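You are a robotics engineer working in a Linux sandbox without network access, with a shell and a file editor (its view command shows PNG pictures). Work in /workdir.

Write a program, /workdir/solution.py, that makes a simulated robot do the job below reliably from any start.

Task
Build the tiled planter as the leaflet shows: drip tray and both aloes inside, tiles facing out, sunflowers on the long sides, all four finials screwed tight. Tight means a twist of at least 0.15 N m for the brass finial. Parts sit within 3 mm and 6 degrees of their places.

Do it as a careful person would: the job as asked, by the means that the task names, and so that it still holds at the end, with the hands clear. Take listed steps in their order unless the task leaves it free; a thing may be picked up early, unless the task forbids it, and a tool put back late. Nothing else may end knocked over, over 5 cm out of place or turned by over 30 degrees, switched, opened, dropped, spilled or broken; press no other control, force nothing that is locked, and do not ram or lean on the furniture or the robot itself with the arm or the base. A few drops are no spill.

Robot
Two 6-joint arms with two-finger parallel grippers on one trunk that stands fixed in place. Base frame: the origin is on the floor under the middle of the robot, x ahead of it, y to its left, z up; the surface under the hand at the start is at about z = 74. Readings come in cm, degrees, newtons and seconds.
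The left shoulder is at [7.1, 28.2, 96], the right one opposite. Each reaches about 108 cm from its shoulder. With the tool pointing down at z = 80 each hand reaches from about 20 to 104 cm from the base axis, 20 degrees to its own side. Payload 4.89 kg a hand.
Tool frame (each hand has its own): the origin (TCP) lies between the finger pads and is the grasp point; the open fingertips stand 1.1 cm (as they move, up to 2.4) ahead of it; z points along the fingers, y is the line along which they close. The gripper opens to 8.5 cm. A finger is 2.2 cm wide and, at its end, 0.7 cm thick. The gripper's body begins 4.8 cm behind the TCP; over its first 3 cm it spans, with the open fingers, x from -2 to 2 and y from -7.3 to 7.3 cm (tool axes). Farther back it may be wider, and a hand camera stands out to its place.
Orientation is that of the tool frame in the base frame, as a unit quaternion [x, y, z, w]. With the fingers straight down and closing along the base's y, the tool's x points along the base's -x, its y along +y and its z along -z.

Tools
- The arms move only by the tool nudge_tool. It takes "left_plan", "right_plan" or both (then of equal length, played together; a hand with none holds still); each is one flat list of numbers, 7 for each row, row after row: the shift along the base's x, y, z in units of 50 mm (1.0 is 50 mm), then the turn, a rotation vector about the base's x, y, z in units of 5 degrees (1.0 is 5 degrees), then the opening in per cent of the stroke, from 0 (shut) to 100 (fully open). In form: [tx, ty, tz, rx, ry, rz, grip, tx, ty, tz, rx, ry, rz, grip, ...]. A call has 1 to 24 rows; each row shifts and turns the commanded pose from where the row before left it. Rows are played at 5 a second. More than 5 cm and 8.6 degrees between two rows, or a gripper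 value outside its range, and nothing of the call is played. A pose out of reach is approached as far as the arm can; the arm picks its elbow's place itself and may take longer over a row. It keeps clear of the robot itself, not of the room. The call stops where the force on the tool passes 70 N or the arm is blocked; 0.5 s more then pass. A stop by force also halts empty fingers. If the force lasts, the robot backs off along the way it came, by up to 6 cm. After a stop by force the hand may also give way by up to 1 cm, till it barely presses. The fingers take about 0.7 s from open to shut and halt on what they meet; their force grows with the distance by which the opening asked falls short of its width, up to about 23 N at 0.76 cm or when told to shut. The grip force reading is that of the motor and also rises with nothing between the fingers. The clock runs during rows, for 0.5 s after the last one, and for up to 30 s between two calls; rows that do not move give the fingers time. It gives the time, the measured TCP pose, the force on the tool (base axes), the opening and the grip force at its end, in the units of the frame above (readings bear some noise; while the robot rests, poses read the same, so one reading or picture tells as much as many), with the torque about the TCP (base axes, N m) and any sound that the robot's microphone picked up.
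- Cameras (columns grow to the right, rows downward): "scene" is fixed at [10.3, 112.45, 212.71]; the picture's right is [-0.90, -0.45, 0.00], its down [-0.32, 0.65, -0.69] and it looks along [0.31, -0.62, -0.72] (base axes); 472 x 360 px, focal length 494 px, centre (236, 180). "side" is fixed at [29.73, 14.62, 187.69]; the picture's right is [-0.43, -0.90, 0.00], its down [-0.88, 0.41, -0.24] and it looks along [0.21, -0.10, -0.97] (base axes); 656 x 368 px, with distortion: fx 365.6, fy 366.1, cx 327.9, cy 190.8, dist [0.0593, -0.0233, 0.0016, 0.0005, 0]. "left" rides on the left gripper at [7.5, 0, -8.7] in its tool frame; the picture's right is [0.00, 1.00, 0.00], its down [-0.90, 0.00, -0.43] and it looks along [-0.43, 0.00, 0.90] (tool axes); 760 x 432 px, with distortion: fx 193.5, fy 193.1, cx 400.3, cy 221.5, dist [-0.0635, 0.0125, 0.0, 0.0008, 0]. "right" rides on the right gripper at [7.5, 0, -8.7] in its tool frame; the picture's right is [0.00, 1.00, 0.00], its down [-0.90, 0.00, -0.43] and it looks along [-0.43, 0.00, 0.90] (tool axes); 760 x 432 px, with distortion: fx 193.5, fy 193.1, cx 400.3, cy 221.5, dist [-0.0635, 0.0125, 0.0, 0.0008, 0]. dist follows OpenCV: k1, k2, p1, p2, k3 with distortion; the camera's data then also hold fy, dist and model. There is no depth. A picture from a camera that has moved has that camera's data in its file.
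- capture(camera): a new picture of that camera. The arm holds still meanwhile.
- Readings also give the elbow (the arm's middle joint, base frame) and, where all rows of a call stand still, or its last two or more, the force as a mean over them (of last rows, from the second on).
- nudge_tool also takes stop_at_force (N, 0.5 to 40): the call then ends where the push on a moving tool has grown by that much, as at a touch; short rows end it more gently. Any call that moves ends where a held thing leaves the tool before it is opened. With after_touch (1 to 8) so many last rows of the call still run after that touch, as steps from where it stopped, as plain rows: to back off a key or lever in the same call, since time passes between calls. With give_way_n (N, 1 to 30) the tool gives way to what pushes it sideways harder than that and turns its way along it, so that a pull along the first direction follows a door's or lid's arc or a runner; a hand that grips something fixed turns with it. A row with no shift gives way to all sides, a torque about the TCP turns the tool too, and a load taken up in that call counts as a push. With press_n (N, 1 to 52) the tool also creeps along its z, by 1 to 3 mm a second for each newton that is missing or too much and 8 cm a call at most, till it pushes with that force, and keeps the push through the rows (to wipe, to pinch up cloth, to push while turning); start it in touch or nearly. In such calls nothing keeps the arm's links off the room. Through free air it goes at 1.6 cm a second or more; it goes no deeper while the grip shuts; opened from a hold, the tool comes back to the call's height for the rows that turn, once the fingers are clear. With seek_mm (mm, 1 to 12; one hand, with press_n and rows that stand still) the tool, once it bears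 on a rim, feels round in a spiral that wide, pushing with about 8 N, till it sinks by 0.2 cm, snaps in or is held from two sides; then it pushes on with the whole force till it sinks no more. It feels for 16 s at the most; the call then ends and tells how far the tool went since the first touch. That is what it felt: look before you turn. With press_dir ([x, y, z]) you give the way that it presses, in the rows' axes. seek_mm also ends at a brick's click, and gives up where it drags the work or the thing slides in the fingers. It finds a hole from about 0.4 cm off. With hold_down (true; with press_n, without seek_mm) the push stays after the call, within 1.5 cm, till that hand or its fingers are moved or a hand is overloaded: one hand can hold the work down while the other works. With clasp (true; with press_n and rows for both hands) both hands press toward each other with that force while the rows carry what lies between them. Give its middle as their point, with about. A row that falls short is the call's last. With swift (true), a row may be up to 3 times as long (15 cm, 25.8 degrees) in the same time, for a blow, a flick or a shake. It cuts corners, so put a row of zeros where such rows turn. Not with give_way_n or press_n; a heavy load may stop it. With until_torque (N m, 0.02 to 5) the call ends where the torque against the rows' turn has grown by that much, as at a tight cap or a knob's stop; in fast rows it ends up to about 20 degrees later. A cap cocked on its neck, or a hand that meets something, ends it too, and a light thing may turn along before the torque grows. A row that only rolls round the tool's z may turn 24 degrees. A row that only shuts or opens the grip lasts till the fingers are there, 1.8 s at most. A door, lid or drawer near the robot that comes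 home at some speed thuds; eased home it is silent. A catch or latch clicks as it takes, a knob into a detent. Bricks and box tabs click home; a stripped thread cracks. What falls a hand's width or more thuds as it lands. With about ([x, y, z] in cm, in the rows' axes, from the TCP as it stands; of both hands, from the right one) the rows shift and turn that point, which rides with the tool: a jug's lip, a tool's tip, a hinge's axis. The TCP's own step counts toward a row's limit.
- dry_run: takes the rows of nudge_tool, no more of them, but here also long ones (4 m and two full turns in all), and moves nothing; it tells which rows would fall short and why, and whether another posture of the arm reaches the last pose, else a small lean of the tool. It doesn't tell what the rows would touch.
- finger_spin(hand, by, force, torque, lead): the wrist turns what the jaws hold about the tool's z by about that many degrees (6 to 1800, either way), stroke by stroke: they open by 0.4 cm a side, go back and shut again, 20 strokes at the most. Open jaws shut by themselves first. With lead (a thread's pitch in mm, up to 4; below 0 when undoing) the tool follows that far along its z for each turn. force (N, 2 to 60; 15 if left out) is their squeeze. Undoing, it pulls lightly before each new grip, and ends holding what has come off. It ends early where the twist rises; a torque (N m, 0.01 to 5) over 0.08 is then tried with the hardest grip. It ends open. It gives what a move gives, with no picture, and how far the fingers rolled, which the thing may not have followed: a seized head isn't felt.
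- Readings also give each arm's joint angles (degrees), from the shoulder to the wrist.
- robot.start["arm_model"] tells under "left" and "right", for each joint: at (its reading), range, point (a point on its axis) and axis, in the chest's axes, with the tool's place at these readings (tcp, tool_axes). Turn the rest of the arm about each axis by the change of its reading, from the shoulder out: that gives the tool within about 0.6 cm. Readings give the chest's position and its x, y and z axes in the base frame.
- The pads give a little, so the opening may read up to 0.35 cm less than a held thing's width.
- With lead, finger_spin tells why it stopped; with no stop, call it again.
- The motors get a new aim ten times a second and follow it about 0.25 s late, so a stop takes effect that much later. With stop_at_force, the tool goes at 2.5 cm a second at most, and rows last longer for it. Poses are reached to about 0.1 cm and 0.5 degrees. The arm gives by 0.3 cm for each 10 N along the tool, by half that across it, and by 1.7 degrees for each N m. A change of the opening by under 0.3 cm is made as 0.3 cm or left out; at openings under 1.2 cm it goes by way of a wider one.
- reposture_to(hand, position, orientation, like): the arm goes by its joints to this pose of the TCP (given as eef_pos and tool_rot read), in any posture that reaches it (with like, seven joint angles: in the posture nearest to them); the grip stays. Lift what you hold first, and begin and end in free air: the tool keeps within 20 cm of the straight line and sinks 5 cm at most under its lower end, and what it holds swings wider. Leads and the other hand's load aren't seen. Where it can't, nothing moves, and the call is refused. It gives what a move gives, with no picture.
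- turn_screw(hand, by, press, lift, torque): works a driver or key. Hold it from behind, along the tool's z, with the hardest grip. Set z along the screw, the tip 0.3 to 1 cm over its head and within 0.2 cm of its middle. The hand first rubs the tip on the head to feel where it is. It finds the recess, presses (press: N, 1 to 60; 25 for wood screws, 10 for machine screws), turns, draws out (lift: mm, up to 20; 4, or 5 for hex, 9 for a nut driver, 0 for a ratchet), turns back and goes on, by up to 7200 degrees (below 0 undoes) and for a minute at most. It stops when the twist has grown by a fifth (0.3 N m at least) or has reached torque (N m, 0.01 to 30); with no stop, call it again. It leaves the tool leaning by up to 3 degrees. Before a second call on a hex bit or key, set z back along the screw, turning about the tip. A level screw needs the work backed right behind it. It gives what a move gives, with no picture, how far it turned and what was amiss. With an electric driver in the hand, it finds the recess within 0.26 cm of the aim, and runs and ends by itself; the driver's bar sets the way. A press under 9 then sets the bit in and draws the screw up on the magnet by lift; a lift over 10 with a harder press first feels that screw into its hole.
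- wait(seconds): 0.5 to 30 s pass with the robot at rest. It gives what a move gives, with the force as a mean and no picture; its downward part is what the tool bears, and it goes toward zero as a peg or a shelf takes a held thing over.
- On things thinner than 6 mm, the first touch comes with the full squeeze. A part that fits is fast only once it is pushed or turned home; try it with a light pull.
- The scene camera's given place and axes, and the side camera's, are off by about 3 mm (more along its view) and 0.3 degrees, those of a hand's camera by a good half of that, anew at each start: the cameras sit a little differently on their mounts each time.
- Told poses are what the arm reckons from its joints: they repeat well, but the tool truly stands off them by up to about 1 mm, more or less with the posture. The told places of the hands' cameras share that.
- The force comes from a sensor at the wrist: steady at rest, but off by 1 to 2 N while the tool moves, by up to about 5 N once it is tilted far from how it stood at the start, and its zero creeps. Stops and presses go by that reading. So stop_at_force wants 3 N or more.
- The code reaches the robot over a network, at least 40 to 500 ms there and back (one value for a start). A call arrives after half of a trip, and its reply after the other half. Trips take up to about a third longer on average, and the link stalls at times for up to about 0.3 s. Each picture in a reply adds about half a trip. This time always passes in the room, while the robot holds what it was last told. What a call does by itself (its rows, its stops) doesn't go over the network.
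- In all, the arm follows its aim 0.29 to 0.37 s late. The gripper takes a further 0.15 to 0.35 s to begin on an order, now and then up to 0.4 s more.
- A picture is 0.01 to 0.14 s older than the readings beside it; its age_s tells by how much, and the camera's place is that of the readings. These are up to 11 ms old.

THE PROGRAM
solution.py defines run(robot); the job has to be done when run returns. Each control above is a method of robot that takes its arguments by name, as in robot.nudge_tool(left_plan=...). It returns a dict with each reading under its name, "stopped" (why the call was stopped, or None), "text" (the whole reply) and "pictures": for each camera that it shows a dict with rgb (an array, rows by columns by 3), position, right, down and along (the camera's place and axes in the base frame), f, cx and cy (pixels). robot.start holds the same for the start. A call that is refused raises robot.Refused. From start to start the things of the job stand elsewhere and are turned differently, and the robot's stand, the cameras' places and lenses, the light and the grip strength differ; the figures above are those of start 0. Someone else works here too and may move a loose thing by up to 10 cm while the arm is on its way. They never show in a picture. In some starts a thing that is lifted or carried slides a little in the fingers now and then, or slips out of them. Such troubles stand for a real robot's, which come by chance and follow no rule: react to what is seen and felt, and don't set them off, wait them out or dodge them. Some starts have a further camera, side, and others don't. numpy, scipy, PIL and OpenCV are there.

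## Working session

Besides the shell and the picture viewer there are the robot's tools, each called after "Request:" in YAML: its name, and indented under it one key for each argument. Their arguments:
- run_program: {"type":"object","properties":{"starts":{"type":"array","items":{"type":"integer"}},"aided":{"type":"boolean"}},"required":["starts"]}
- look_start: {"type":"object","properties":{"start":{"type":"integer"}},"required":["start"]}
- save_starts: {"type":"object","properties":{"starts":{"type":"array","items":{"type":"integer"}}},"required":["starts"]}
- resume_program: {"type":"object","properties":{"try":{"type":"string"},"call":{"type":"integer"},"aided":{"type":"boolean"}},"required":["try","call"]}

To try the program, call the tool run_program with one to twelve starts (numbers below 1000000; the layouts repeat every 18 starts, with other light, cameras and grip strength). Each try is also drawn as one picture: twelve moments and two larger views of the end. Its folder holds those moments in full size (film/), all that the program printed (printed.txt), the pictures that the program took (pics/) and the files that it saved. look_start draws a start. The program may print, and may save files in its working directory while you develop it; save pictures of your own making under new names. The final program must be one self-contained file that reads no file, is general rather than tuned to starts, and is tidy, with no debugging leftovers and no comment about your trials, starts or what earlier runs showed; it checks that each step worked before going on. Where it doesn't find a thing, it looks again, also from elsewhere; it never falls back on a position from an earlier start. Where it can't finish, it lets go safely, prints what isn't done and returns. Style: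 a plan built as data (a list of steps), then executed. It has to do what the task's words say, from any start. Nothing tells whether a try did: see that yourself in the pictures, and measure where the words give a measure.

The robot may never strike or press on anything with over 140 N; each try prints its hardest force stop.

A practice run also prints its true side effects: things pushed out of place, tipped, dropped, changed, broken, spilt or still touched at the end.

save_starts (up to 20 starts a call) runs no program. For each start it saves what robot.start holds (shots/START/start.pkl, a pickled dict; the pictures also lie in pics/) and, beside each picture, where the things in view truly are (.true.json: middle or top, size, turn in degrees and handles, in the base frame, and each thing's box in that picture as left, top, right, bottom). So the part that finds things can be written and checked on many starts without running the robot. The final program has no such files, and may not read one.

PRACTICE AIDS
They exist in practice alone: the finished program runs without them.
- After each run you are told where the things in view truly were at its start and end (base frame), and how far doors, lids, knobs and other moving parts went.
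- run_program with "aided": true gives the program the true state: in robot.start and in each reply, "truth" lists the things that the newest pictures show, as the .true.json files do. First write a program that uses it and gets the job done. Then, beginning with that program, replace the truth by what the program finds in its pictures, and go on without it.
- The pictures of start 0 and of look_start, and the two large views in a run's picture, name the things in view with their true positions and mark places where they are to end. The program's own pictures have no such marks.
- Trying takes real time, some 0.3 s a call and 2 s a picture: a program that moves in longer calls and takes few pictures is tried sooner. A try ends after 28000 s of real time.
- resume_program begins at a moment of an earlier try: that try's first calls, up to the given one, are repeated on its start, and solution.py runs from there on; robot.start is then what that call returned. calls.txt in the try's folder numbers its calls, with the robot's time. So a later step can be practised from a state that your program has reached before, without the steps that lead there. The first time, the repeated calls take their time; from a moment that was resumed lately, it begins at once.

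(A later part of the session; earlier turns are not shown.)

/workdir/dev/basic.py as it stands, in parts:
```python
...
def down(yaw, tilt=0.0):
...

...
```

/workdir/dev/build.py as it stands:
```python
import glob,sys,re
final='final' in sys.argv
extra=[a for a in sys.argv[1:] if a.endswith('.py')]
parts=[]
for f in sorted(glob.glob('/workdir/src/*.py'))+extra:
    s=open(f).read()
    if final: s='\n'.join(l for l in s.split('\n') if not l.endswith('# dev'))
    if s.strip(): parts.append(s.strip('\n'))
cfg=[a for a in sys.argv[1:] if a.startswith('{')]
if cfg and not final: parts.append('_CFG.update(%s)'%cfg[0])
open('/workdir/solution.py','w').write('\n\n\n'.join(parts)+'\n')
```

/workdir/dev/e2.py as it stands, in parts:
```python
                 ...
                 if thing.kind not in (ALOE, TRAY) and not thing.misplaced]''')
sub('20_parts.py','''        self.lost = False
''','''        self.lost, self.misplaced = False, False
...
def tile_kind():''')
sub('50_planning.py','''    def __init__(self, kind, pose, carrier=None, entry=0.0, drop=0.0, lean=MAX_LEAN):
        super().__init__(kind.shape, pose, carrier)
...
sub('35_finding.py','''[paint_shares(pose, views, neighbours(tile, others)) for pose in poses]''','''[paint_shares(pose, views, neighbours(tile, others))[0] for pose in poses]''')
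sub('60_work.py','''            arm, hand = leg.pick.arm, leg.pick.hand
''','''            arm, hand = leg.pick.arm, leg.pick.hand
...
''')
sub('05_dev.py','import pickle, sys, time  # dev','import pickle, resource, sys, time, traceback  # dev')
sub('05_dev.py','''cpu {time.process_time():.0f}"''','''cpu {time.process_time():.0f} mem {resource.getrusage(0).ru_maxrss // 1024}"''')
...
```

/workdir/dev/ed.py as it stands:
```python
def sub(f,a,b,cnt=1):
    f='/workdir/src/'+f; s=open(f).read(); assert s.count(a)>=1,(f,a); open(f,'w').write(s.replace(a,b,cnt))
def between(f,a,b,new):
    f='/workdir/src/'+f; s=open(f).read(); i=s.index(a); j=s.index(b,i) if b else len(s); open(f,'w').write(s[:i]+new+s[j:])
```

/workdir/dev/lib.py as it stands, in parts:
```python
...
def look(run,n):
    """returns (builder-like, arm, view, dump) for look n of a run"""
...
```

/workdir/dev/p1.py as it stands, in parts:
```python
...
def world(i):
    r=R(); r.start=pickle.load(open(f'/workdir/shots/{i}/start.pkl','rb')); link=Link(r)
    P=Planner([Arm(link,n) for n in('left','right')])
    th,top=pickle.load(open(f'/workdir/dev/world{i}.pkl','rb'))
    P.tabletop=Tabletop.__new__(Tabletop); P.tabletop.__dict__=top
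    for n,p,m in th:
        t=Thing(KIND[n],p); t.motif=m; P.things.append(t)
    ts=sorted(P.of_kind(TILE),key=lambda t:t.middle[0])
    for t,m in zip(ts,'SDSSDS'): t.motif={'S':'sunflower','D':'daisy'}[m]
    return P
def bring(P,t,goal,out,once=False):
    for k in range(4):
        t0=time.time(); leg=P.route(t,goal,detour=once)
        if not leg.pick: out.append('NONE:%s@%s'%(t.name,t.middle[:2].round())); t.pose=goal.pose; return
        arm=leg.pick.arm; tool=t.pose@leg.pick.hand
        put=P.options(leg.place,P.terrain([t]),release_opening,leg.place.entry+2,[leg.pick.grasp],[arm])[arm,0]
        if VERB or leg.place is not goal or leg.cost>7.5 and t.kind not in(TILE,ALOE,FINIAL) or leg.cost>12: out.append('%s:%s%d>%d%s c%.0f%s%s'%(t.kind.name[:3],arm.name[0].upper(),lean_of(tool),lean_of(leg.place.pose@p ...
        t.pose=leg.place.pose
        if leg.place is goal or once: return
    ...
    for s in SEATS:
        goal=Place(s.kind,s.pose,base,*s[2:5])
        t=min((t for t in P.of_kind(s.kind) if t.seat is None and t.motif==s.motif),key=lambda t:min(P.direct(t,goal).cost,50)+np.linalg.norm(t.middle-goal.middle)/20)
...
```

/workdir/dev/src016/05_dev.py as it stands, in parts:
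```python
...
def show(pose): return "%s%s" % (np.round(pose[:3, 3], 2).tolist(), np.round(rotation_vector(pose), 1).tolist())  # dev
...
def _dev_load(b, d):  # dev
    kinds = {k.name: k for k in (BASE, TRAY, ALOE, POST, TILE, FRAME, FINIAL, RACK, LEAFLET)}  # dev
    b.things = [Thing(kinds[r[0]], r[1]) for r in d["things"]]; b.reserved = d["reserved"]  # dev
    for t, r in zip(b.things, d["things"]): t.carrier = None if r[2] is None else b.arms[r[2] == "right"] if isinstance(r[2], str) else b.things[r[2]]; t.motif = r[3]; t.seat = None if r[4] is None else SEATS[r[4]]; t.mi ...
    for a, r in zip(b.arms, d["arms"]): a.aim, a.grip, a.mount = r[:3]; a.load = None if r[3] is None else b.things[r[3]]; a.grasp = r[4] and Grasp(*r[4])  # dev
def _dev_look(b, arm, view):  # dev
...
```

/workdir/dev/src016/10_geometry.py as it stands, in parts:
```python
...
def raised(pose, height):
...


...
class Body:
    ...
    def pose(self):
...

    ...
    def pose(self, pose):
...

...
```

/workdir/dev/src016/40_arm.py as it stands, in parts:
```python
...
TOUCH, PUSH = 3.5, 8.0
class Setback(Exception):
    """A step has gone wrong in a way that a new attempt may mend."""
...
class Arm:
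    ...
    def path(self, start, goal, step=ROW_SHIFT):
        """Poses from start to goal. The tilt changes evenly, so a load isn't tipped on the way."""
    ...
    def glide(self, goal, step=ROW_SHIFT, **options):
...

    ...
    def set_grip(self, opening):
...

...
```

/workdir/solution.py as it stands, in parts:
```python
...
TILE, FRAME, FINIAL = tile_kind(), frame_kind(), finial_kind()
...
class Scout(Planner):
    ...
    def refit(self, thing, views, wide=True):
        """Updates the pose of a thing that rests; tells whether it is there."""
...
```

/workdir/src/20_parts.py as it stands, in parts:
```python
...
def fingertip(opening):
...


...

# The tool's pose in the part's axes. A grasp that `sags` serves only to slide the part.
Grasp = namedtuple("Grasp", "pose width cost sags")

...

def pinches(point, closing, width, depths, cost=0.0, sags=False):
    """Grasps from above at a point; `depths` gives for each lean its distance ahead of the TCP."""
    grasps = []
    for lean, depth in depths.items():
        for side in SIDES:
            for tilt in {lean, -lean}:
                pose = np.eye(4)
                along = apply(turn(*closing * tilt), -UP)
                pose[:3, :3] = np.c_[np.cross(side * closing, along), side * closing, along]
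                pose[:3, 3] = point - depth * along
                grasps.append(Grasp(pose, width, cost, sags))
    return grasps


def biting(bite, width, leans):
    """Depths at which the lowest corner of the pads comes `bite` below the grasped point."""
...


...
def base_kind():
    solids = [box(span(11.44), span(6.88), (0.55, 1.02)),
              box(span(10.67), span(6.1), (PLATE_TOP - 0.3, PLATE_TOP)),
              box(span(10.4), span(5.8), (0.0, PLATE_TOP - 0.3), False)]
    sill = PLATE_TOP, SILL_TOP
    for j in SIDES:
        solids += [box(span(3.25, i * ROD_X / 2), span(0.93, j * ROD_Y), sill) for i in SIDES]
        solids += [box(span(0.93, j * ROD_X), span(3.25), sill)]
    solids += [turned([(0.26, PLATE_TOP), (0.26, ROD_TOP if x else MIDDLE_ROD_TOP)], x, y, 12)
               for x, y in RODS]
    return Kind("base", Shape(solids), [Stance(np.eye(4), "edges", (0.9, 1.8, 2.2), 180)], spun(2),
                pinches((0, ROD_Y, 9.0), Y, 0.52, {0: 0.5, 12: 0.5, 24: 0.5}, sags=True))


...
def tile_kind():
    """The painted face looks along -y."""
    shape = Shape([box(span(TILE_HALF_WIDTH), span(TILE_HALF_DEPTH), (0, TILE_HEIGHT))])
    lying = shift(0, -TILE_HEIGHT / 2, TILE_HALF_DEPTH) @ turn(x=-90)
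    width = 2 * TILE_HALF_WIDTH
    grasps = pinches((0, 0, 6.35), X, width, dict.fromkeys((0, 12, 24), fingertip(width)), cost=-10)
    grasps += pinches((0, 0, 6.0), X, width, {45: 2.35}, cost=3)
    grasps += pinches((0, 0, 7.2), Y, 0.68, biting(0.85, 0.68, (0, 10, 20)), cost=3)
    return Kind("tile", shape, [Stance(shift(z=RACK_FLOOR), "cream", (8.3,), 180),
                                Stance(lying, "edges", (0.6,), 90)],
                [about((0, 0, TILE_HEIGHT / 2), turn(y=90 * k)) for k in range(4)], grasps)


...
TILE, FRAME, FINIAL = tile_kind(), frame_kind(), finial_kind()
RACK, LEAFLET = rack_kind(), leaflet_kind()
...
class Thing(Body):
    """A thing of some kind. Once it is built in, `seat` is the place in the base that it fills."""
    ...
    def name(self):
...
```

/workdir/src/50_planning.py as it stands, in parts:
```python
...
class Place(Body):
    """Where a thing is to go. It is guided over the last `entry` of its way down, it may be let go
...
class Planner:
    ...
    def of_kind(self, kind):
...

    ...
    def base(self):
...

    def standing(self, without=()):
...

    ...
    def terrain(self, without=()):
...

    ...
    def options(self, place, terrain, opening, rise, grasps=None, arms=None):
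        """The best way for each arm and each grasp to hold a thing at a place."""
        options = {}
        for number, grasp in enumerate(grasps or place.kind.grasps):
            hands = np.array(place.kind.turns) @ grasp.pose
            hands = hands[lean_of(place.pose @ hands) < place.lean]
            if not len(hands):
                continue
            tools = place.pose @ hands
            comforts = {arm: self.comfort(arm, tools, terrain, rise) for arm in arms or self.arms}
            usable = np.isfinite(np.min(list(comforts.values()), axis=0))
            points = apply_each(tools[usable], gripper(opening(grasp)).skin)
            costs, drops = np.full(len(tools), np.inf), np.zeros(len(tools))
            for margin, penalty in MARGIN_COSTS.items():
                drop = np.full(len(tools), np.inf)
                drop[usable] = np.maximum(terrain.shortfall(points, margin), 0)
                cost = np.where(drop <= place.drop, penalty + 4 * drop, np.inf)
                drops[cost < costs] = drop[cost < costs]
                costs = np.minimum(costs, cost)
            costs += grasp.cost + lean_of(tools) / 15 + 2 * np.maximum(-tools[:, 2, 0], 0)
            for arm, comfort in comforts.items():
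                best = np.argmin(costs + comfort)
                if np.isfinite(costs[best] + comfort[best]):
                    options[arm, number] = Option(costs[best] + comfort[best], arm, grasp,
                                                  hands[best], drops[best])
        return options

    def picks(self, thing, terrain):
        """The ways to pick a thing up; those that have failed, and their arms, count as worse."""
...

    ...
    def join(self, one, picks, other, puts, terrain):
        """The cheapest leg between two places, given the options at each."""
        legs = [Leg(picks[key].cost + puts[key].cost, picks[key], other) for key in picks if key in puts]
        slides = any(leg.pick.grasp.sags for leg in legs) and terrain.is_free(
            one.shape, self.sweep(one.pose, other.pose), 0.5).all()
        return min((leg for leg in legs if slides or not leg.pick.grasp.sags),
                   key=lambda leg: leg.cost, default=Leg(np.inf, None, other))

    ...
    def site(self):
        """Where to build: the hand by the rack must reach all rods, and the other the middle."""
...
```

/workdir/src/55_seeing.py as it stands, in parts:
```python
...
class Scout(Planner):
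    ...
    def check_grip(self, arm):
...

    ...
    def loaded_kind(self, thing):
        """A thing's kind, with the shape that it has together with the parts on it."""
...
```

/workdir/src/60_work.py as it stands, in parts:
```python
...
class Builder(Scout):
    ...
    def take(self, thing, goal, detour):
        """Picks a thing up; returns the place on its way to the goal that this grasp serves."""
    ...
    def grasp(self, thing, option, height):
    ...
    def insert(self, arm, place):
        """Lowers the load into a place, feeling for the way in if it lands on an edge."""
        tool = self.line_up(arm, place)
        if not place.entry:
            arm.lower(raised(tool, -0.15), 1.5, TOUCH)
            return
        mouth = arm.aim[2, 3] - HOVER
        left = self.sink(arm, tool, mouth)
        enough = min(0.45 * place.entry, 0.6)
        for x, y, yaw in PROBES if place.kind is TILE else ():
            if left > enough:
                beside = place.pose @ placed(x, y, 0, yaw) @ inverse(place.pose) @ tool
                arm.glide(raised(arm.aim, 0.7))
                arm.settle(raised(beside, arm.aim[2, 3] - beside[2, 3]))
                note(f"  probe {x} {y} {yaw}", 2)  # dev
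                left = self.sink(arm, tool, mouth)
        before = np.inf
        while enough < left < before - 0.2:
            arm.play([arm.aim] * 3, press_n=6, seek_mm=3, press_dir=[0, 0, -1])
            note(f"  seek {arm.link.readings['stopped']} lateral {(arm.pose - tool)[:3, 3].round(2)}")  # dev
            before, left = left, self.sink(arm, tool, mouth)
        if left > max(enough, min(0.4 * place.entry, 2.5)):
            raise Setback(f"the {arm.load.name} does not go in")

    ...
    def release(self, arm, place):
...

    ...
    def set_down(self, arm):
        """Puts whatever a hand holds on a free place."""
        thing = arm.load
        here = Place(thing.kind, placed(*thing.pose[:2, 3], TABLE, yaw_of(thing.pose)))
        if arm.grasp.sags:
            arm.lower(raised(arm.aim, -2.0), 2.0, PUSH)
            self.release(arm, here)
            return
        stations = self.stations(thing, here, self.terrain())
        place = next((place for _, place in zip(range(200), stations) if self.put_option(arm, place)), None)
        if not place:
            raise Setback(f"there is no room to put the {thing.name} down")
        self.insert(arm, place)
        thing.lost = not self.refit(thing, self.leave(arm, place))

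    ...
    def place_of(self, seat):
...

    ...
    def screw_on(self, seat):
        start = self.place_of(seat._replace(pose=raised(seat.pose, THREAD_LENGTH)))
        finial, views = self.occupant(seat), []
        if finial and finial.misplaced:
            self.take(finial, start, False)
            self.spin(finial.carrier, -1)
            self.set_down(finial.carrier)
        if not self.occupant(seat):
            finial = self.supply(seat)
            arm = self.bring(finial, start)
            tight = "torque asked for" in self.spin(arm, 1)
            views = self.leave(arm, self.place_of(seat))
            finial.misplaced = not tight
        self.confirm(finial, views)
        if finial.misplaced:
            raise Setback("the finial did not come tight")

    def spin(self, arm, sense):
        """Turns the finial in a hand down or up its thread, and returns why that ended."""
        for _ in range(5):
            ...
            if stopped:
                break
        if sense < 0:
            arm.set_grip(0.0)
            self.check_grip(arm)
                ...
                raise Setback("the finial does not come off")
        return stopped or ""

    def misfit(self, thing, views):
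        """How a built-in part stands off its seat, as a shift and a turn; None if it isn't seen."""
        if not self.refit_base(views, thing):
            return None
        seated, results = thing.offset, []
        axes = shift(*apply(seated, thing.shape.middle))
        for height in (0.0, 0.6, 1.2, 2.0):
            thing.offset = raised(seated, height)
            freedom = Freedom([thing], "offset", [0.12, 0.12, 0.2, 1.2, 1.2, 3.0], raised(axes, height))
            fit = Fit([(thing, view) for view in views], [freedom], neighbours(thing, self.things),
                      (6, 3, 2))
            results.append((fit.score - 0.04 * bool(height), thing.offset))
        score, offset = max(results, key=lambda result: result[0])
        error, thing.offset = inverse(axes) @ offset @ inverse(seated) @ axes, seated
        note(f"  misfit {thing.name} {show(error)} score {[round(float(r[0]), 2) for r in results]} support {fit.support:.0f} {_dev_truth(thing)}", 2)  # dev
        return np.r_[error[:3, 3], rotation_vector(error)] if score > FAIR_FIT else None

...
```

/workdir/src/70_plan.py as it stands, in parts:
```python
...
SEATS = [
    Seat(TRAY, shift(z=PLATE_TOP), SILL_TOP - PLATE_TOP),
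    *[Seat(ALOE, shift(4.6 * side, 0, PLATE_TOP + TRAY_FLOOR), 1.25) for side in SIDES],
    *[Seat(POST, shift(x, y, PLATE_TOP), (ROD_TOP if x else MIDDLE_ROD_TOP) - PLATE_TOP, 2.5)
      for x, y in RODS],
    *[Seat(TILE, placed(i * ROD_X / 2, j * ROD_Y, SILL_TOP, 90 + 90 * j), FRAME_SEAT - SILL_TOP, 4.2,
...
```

```bash
cd /workdir/dev; export OMP_NUM_THREADS=1; cat > /tmp/e.py <<'E'
import sys; sys.path.insert(0,'/workdir/dev')
from ed import *
W='60_work.py'
sub(W,'''            self.take(finial, start, False)
            self.spin(finial.carrier, -1)
            self.set_down(finial.carrier)
''','''            self.unscrew(finial, start)
''')
between(W,'''        if sense < 0:
            arm.set_grip(0.0)''','    def misfit','''        return stopped or ""

    def unscrew(self, finial, start):
        """Takes a finial off its rod again, and sets it down."""
        place = self.place_of(finial.seat)
        self.take(finial, start, False)
        arm = finial.carrier
        self.spin(arm, -1)
        arm.set_grip(0.0)
        self.check_grip(arm)
        if arm.glide(raised(arm.aim, 0.8), 0.15, stop_at_force=TOUCH):
            self.release(arm, place)
            finial.misplaced = True
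            raise Setback("the finial does not come off")
        self.set_down(arm)

''')
E
python3 /tmp/e.py; cat > /tmp/q.py <<'E'
import sys; sys.path.insert(0,'/workdir/dev')
import p1
from p1 import *
old=p1.bring
for i in (2,4,12):
    P=world(i); base=P.base; P.reserved=P.site(); base.pose=P.reserved[-1]
    for t in P.standing([base]):
        if t.kind not in (TILE,RACK,LEAFLET) : P.things.remove(t)
    for s in SEATS[:9]:
        t=Thing(s.kind,base.pose@s.pose); P.things.append(t)
    print(i,show(base.pose),show(P.of_kind(RACK)[0].pose),show(P.of_kind(LEAFLET)[0].pose),P.tabletop.wall)
    f=lambda o:' '.join('%s%d'%(k[0].name[0],k[1]) for k in o if k[1]<10)
    print(' picks',[f(P.picks(t,P.terrain([t]))) for t in P.of_kind(TILE)][::2])
    print(' puts',[f(P.options(Place(s.kind,s.pose,base,*s[2:5]),P.terrain(),release_opening,s.entry+2)) for s in SEATS[9:15]])
E
python3 /tmp/q.py
```

```text
2 [75.24, 6.92, 74.0][0.0, 0.0, 157.3] [79.63, 23.31, 74.0][0.0, 0.0, 0.6] [97.96, 5.04, 74.0][0.0, 0.0, -4.3] -59.70000000000019
 picks ['l0 l2 r2 l3 r4 l6 r6 l7 r8', 'l0 l2 l3 l6', 'l0 l2 l6']
 puts ['l0 l1 l2 l3 r3 l4 l5 r5 l6 l8', 'l0 r0 l1 r1 l2 l3 r3 l4 l5 r5 l6 l8 l9 r9', 'l0 r0 l1 r1 l2 r2 l3 r3 l4 r4 l5 r5 l6 r6 l8 r8 l9', 'l0 r0 l1 r1 l2 r2 l3 r3 l4 r4 l5 r5 l6 r6 l8 r8', 'l1 r3 l5 r5 r7', 'l0 r0 r1 l2 r2 l3 r3 r4 r5 l6 r6 r8']
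4 [76.38, 5.09, 74.0][0.0, 0.0, 85.3] [75.97, 22.8, 74.0][0.0, 0.0, 1.9] [100.08, 1.51, 74.0][0.0, 0.0, 7.2] -63.90000000000015
 picks ['l0 r0 r1 l2 r2 l3 r4 l6 r6 l7 r8', 'l0 l2 r2 l3 r4 l6 r6 l7 r8', 'l0 l2 l3 l6']
 puts ['l0 r0 l1 r1 l3 r3 l5 r5 l9 r9', 'l1 r3 l4 l5 r5 l9 r9', 'l0 r0 l1 r1 l2 r2 l3 r3 l4 r4 l5 r5 l6 r6 l8 r8 l9 r9', 'l0 r0 r1 l2 r2 l3 r4 l6 r6 r8', 'l0 r0 l1 r1 l2 r2 l3 r3 l4 r4 l5 r5 r6 r8', 'l0 l1 l2 l3 r3 l4 l5 r5 l6 l8']
12 [77.92, 6.02, 74.0][0.0, 0.0, 77.2] [76.81, 24.03, 74.0][0.0, 0.0, -1.8] [98.57, 9.05, 74.0][0.0, 0.0, 4.3] -59.10000000000019
 picks ['l0 l2 r2 l3 r4 l6 l7', 'l0 l2 l3 l6 r6 l7 r8', 'l0 l2 r2 l3 r4 l6 r6 l7 r8']
 puts ['r0 l1 r1 r3 l5 r5', 'l1 l5 r7 l9 r9', 'l0 r0 r1 l2 r2 l3 r3 r4 r5 l6 r6 r8', 'l0 r0 r1 l2 r2 l3 r4 l6 r6 r8', 'l0 r0 l1 r1 l2 r2 l3 r3 l4 r4 l5 r5 l6 r6 l8 r8', 'l0 l1 l2 l3 l4 l5 l6 l8']
```

```bash
cd /workdir/dev; export OMP_NUM_THREADS=1; cat > /tmp/e.py <<'E'
import sys,re; sys.path.insert(0,'/workdir/dev')
from ed import *
P='20_parts.py'
sub(P,'''# The tool's pose in the part's axes. A grasp that `sags` serves only to slide the part.
Grasp = namedtuple("Grasp", "pose width cost sags")''','''# The tool's pose in the part's axes, and the most that the grasp is good for.
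Grasp = namedtuple("Grasp", "pose width cost use")
SLIDING, CARRYING, FITTING = range(3)''')
sub(P,'cost=0.0, sags=False):','cost=0.0, use=FITTING):')
sub(P,'Grasp(pose, width, cost, sags)','Grasp(pose, width, cost, use)')
sub(P,'sags=True','use=SLIDING',9)
sub(P,'fingertip(width)), cost=-10)','fingertip(width)))')
sub(P,'{45: 2.35}, cost=3)','{45: 2.35}, cost=3, use=CARRYING)')
sub(P,'biting(0.85, 0.68, (0, 10, 20)), cost=3)','biting(0.85, 0.68, (0, 10, 20)), cost=1, use=CARRYING)')
L='50_planning.py'
sub(L,'            if not len(hands):','            if not len(hands) or (place.seat and grasp.use != FITTING):')
sub(L,'any(leg.pick.grasp.sags for leg','any(leg.pick.grasp.use == SLIDING for leg')
sub(L,'if slides or not leg.pick.grasp.sags','if slides or leg.pick.grasp.use != SLIDING')
sub('60_work.py','if arm.grasp.sags:','if arm.grasp.use == SLIDING:')
sub('05_dev.py','Grasp(*r[4])','Grasp(*r[4][:3], SLIDING if r[4][3] is True else FITTING if r[4][3] is False else r[4][3])')
E
python3 /tmp/e.py; sed -i 's/goal=Place(s.kind,s.pose,base,\*s\[2:5\])/goal=Place(s.kind,s.pose,base,*s[2:5],s)/; s/leg.cost>12:/leg.cost>12 and t.kind is not TILE or leg.cost>26:/' p1.py
(python3 p1.py 0 1 2 3 4 5 6 7 8 > o1.txt 2>&1 &  python3 p1.py 9 10 11 12 13 14 15 16 17 > o2.txt 2>&1; wait); cat o1.txt o2.txt | sed -e 's/fin:[^;]*; //g; s/SQ [0-9,]*; //g; s/site [^;]*;//; s/|[a-z]*; //g; s/fin:.*//' | cut -c1-230
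```

```text
0 26s  
1 38s  fra:R23>23 c10; 
2 27s  pos:L0>0@62,-8 c2; til:L0>0@77,23 c15; fra:R12>12@94,-32 c14; fra:R27>27 c11; 
3 26s  alo:R31>31@74,-14 c9; pos:R0>0@84,-16 c0; pos:L12>12 c10 d1.0; fra:R12>12 c10; 
4 37s  til:L0>0@77,22 c13; fra:R23>23 c10; 
5 20s  
6 41s  fra:R16>17 c8; 
7 26s  fra:R23>23 c10; 
8 35s  tra:R23>23 c10; fra:R28>28 c9; 
9 39s  fra:R23>23 c8; 
10 37s  fra:R27>27 c11; 
11 19s  fra:R27>28 c11; 
12 27s  til:L0>0@78,23 c14; til:L0>0@78,23 c13; fra:R0>0 c8 d0.3; 
13 41s  alo:R30>31@64,-24 c8; fra:R27>27 c9; 
14 27s  alo:R30>31@76,-32 c8; fra:R27>28 c10; 
15 33s  fra:R23>23 c9; 
16 35s  fra:R0>0 c8 d0.4; 
17 26s  fra:R23>23 c9; 
```

```bash
cd /workdir/dev; export OMP_NUM_THREADS=1; cat > /tmp/e.py <<'E'
import sys,re; sys.path.insert(0,'/workdir/dev')
from ed import *
W='60_work.py'
sub(W,"        while enough < left < before - 0.2:","        while enough < left < before - 0.2 and place.kind is not TILE:")
E
python3 /tmp/e.py; python3 - <<'E'
from lib import *
t0=time.time()
b,arm,v,d=look('016_start36',493)
for t in b.things:
    if t.kind in (FINIAL,RACK): print(t.name,b.refit(t,[v]),round(time.time()-t0,1))
print(b.loaded_kind(b.base).stances[0].heights)
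E
cd ..; python3 dev/build.py; python3 -c "
import ast;ast.parse(open('/workdir/solution.py').read())"
```

```text
rack True 0.1
finial True 0.2
finial True 0.3
finial True 0.5
finial True 0.6
(0.9, 1.8, 10, 5)
```

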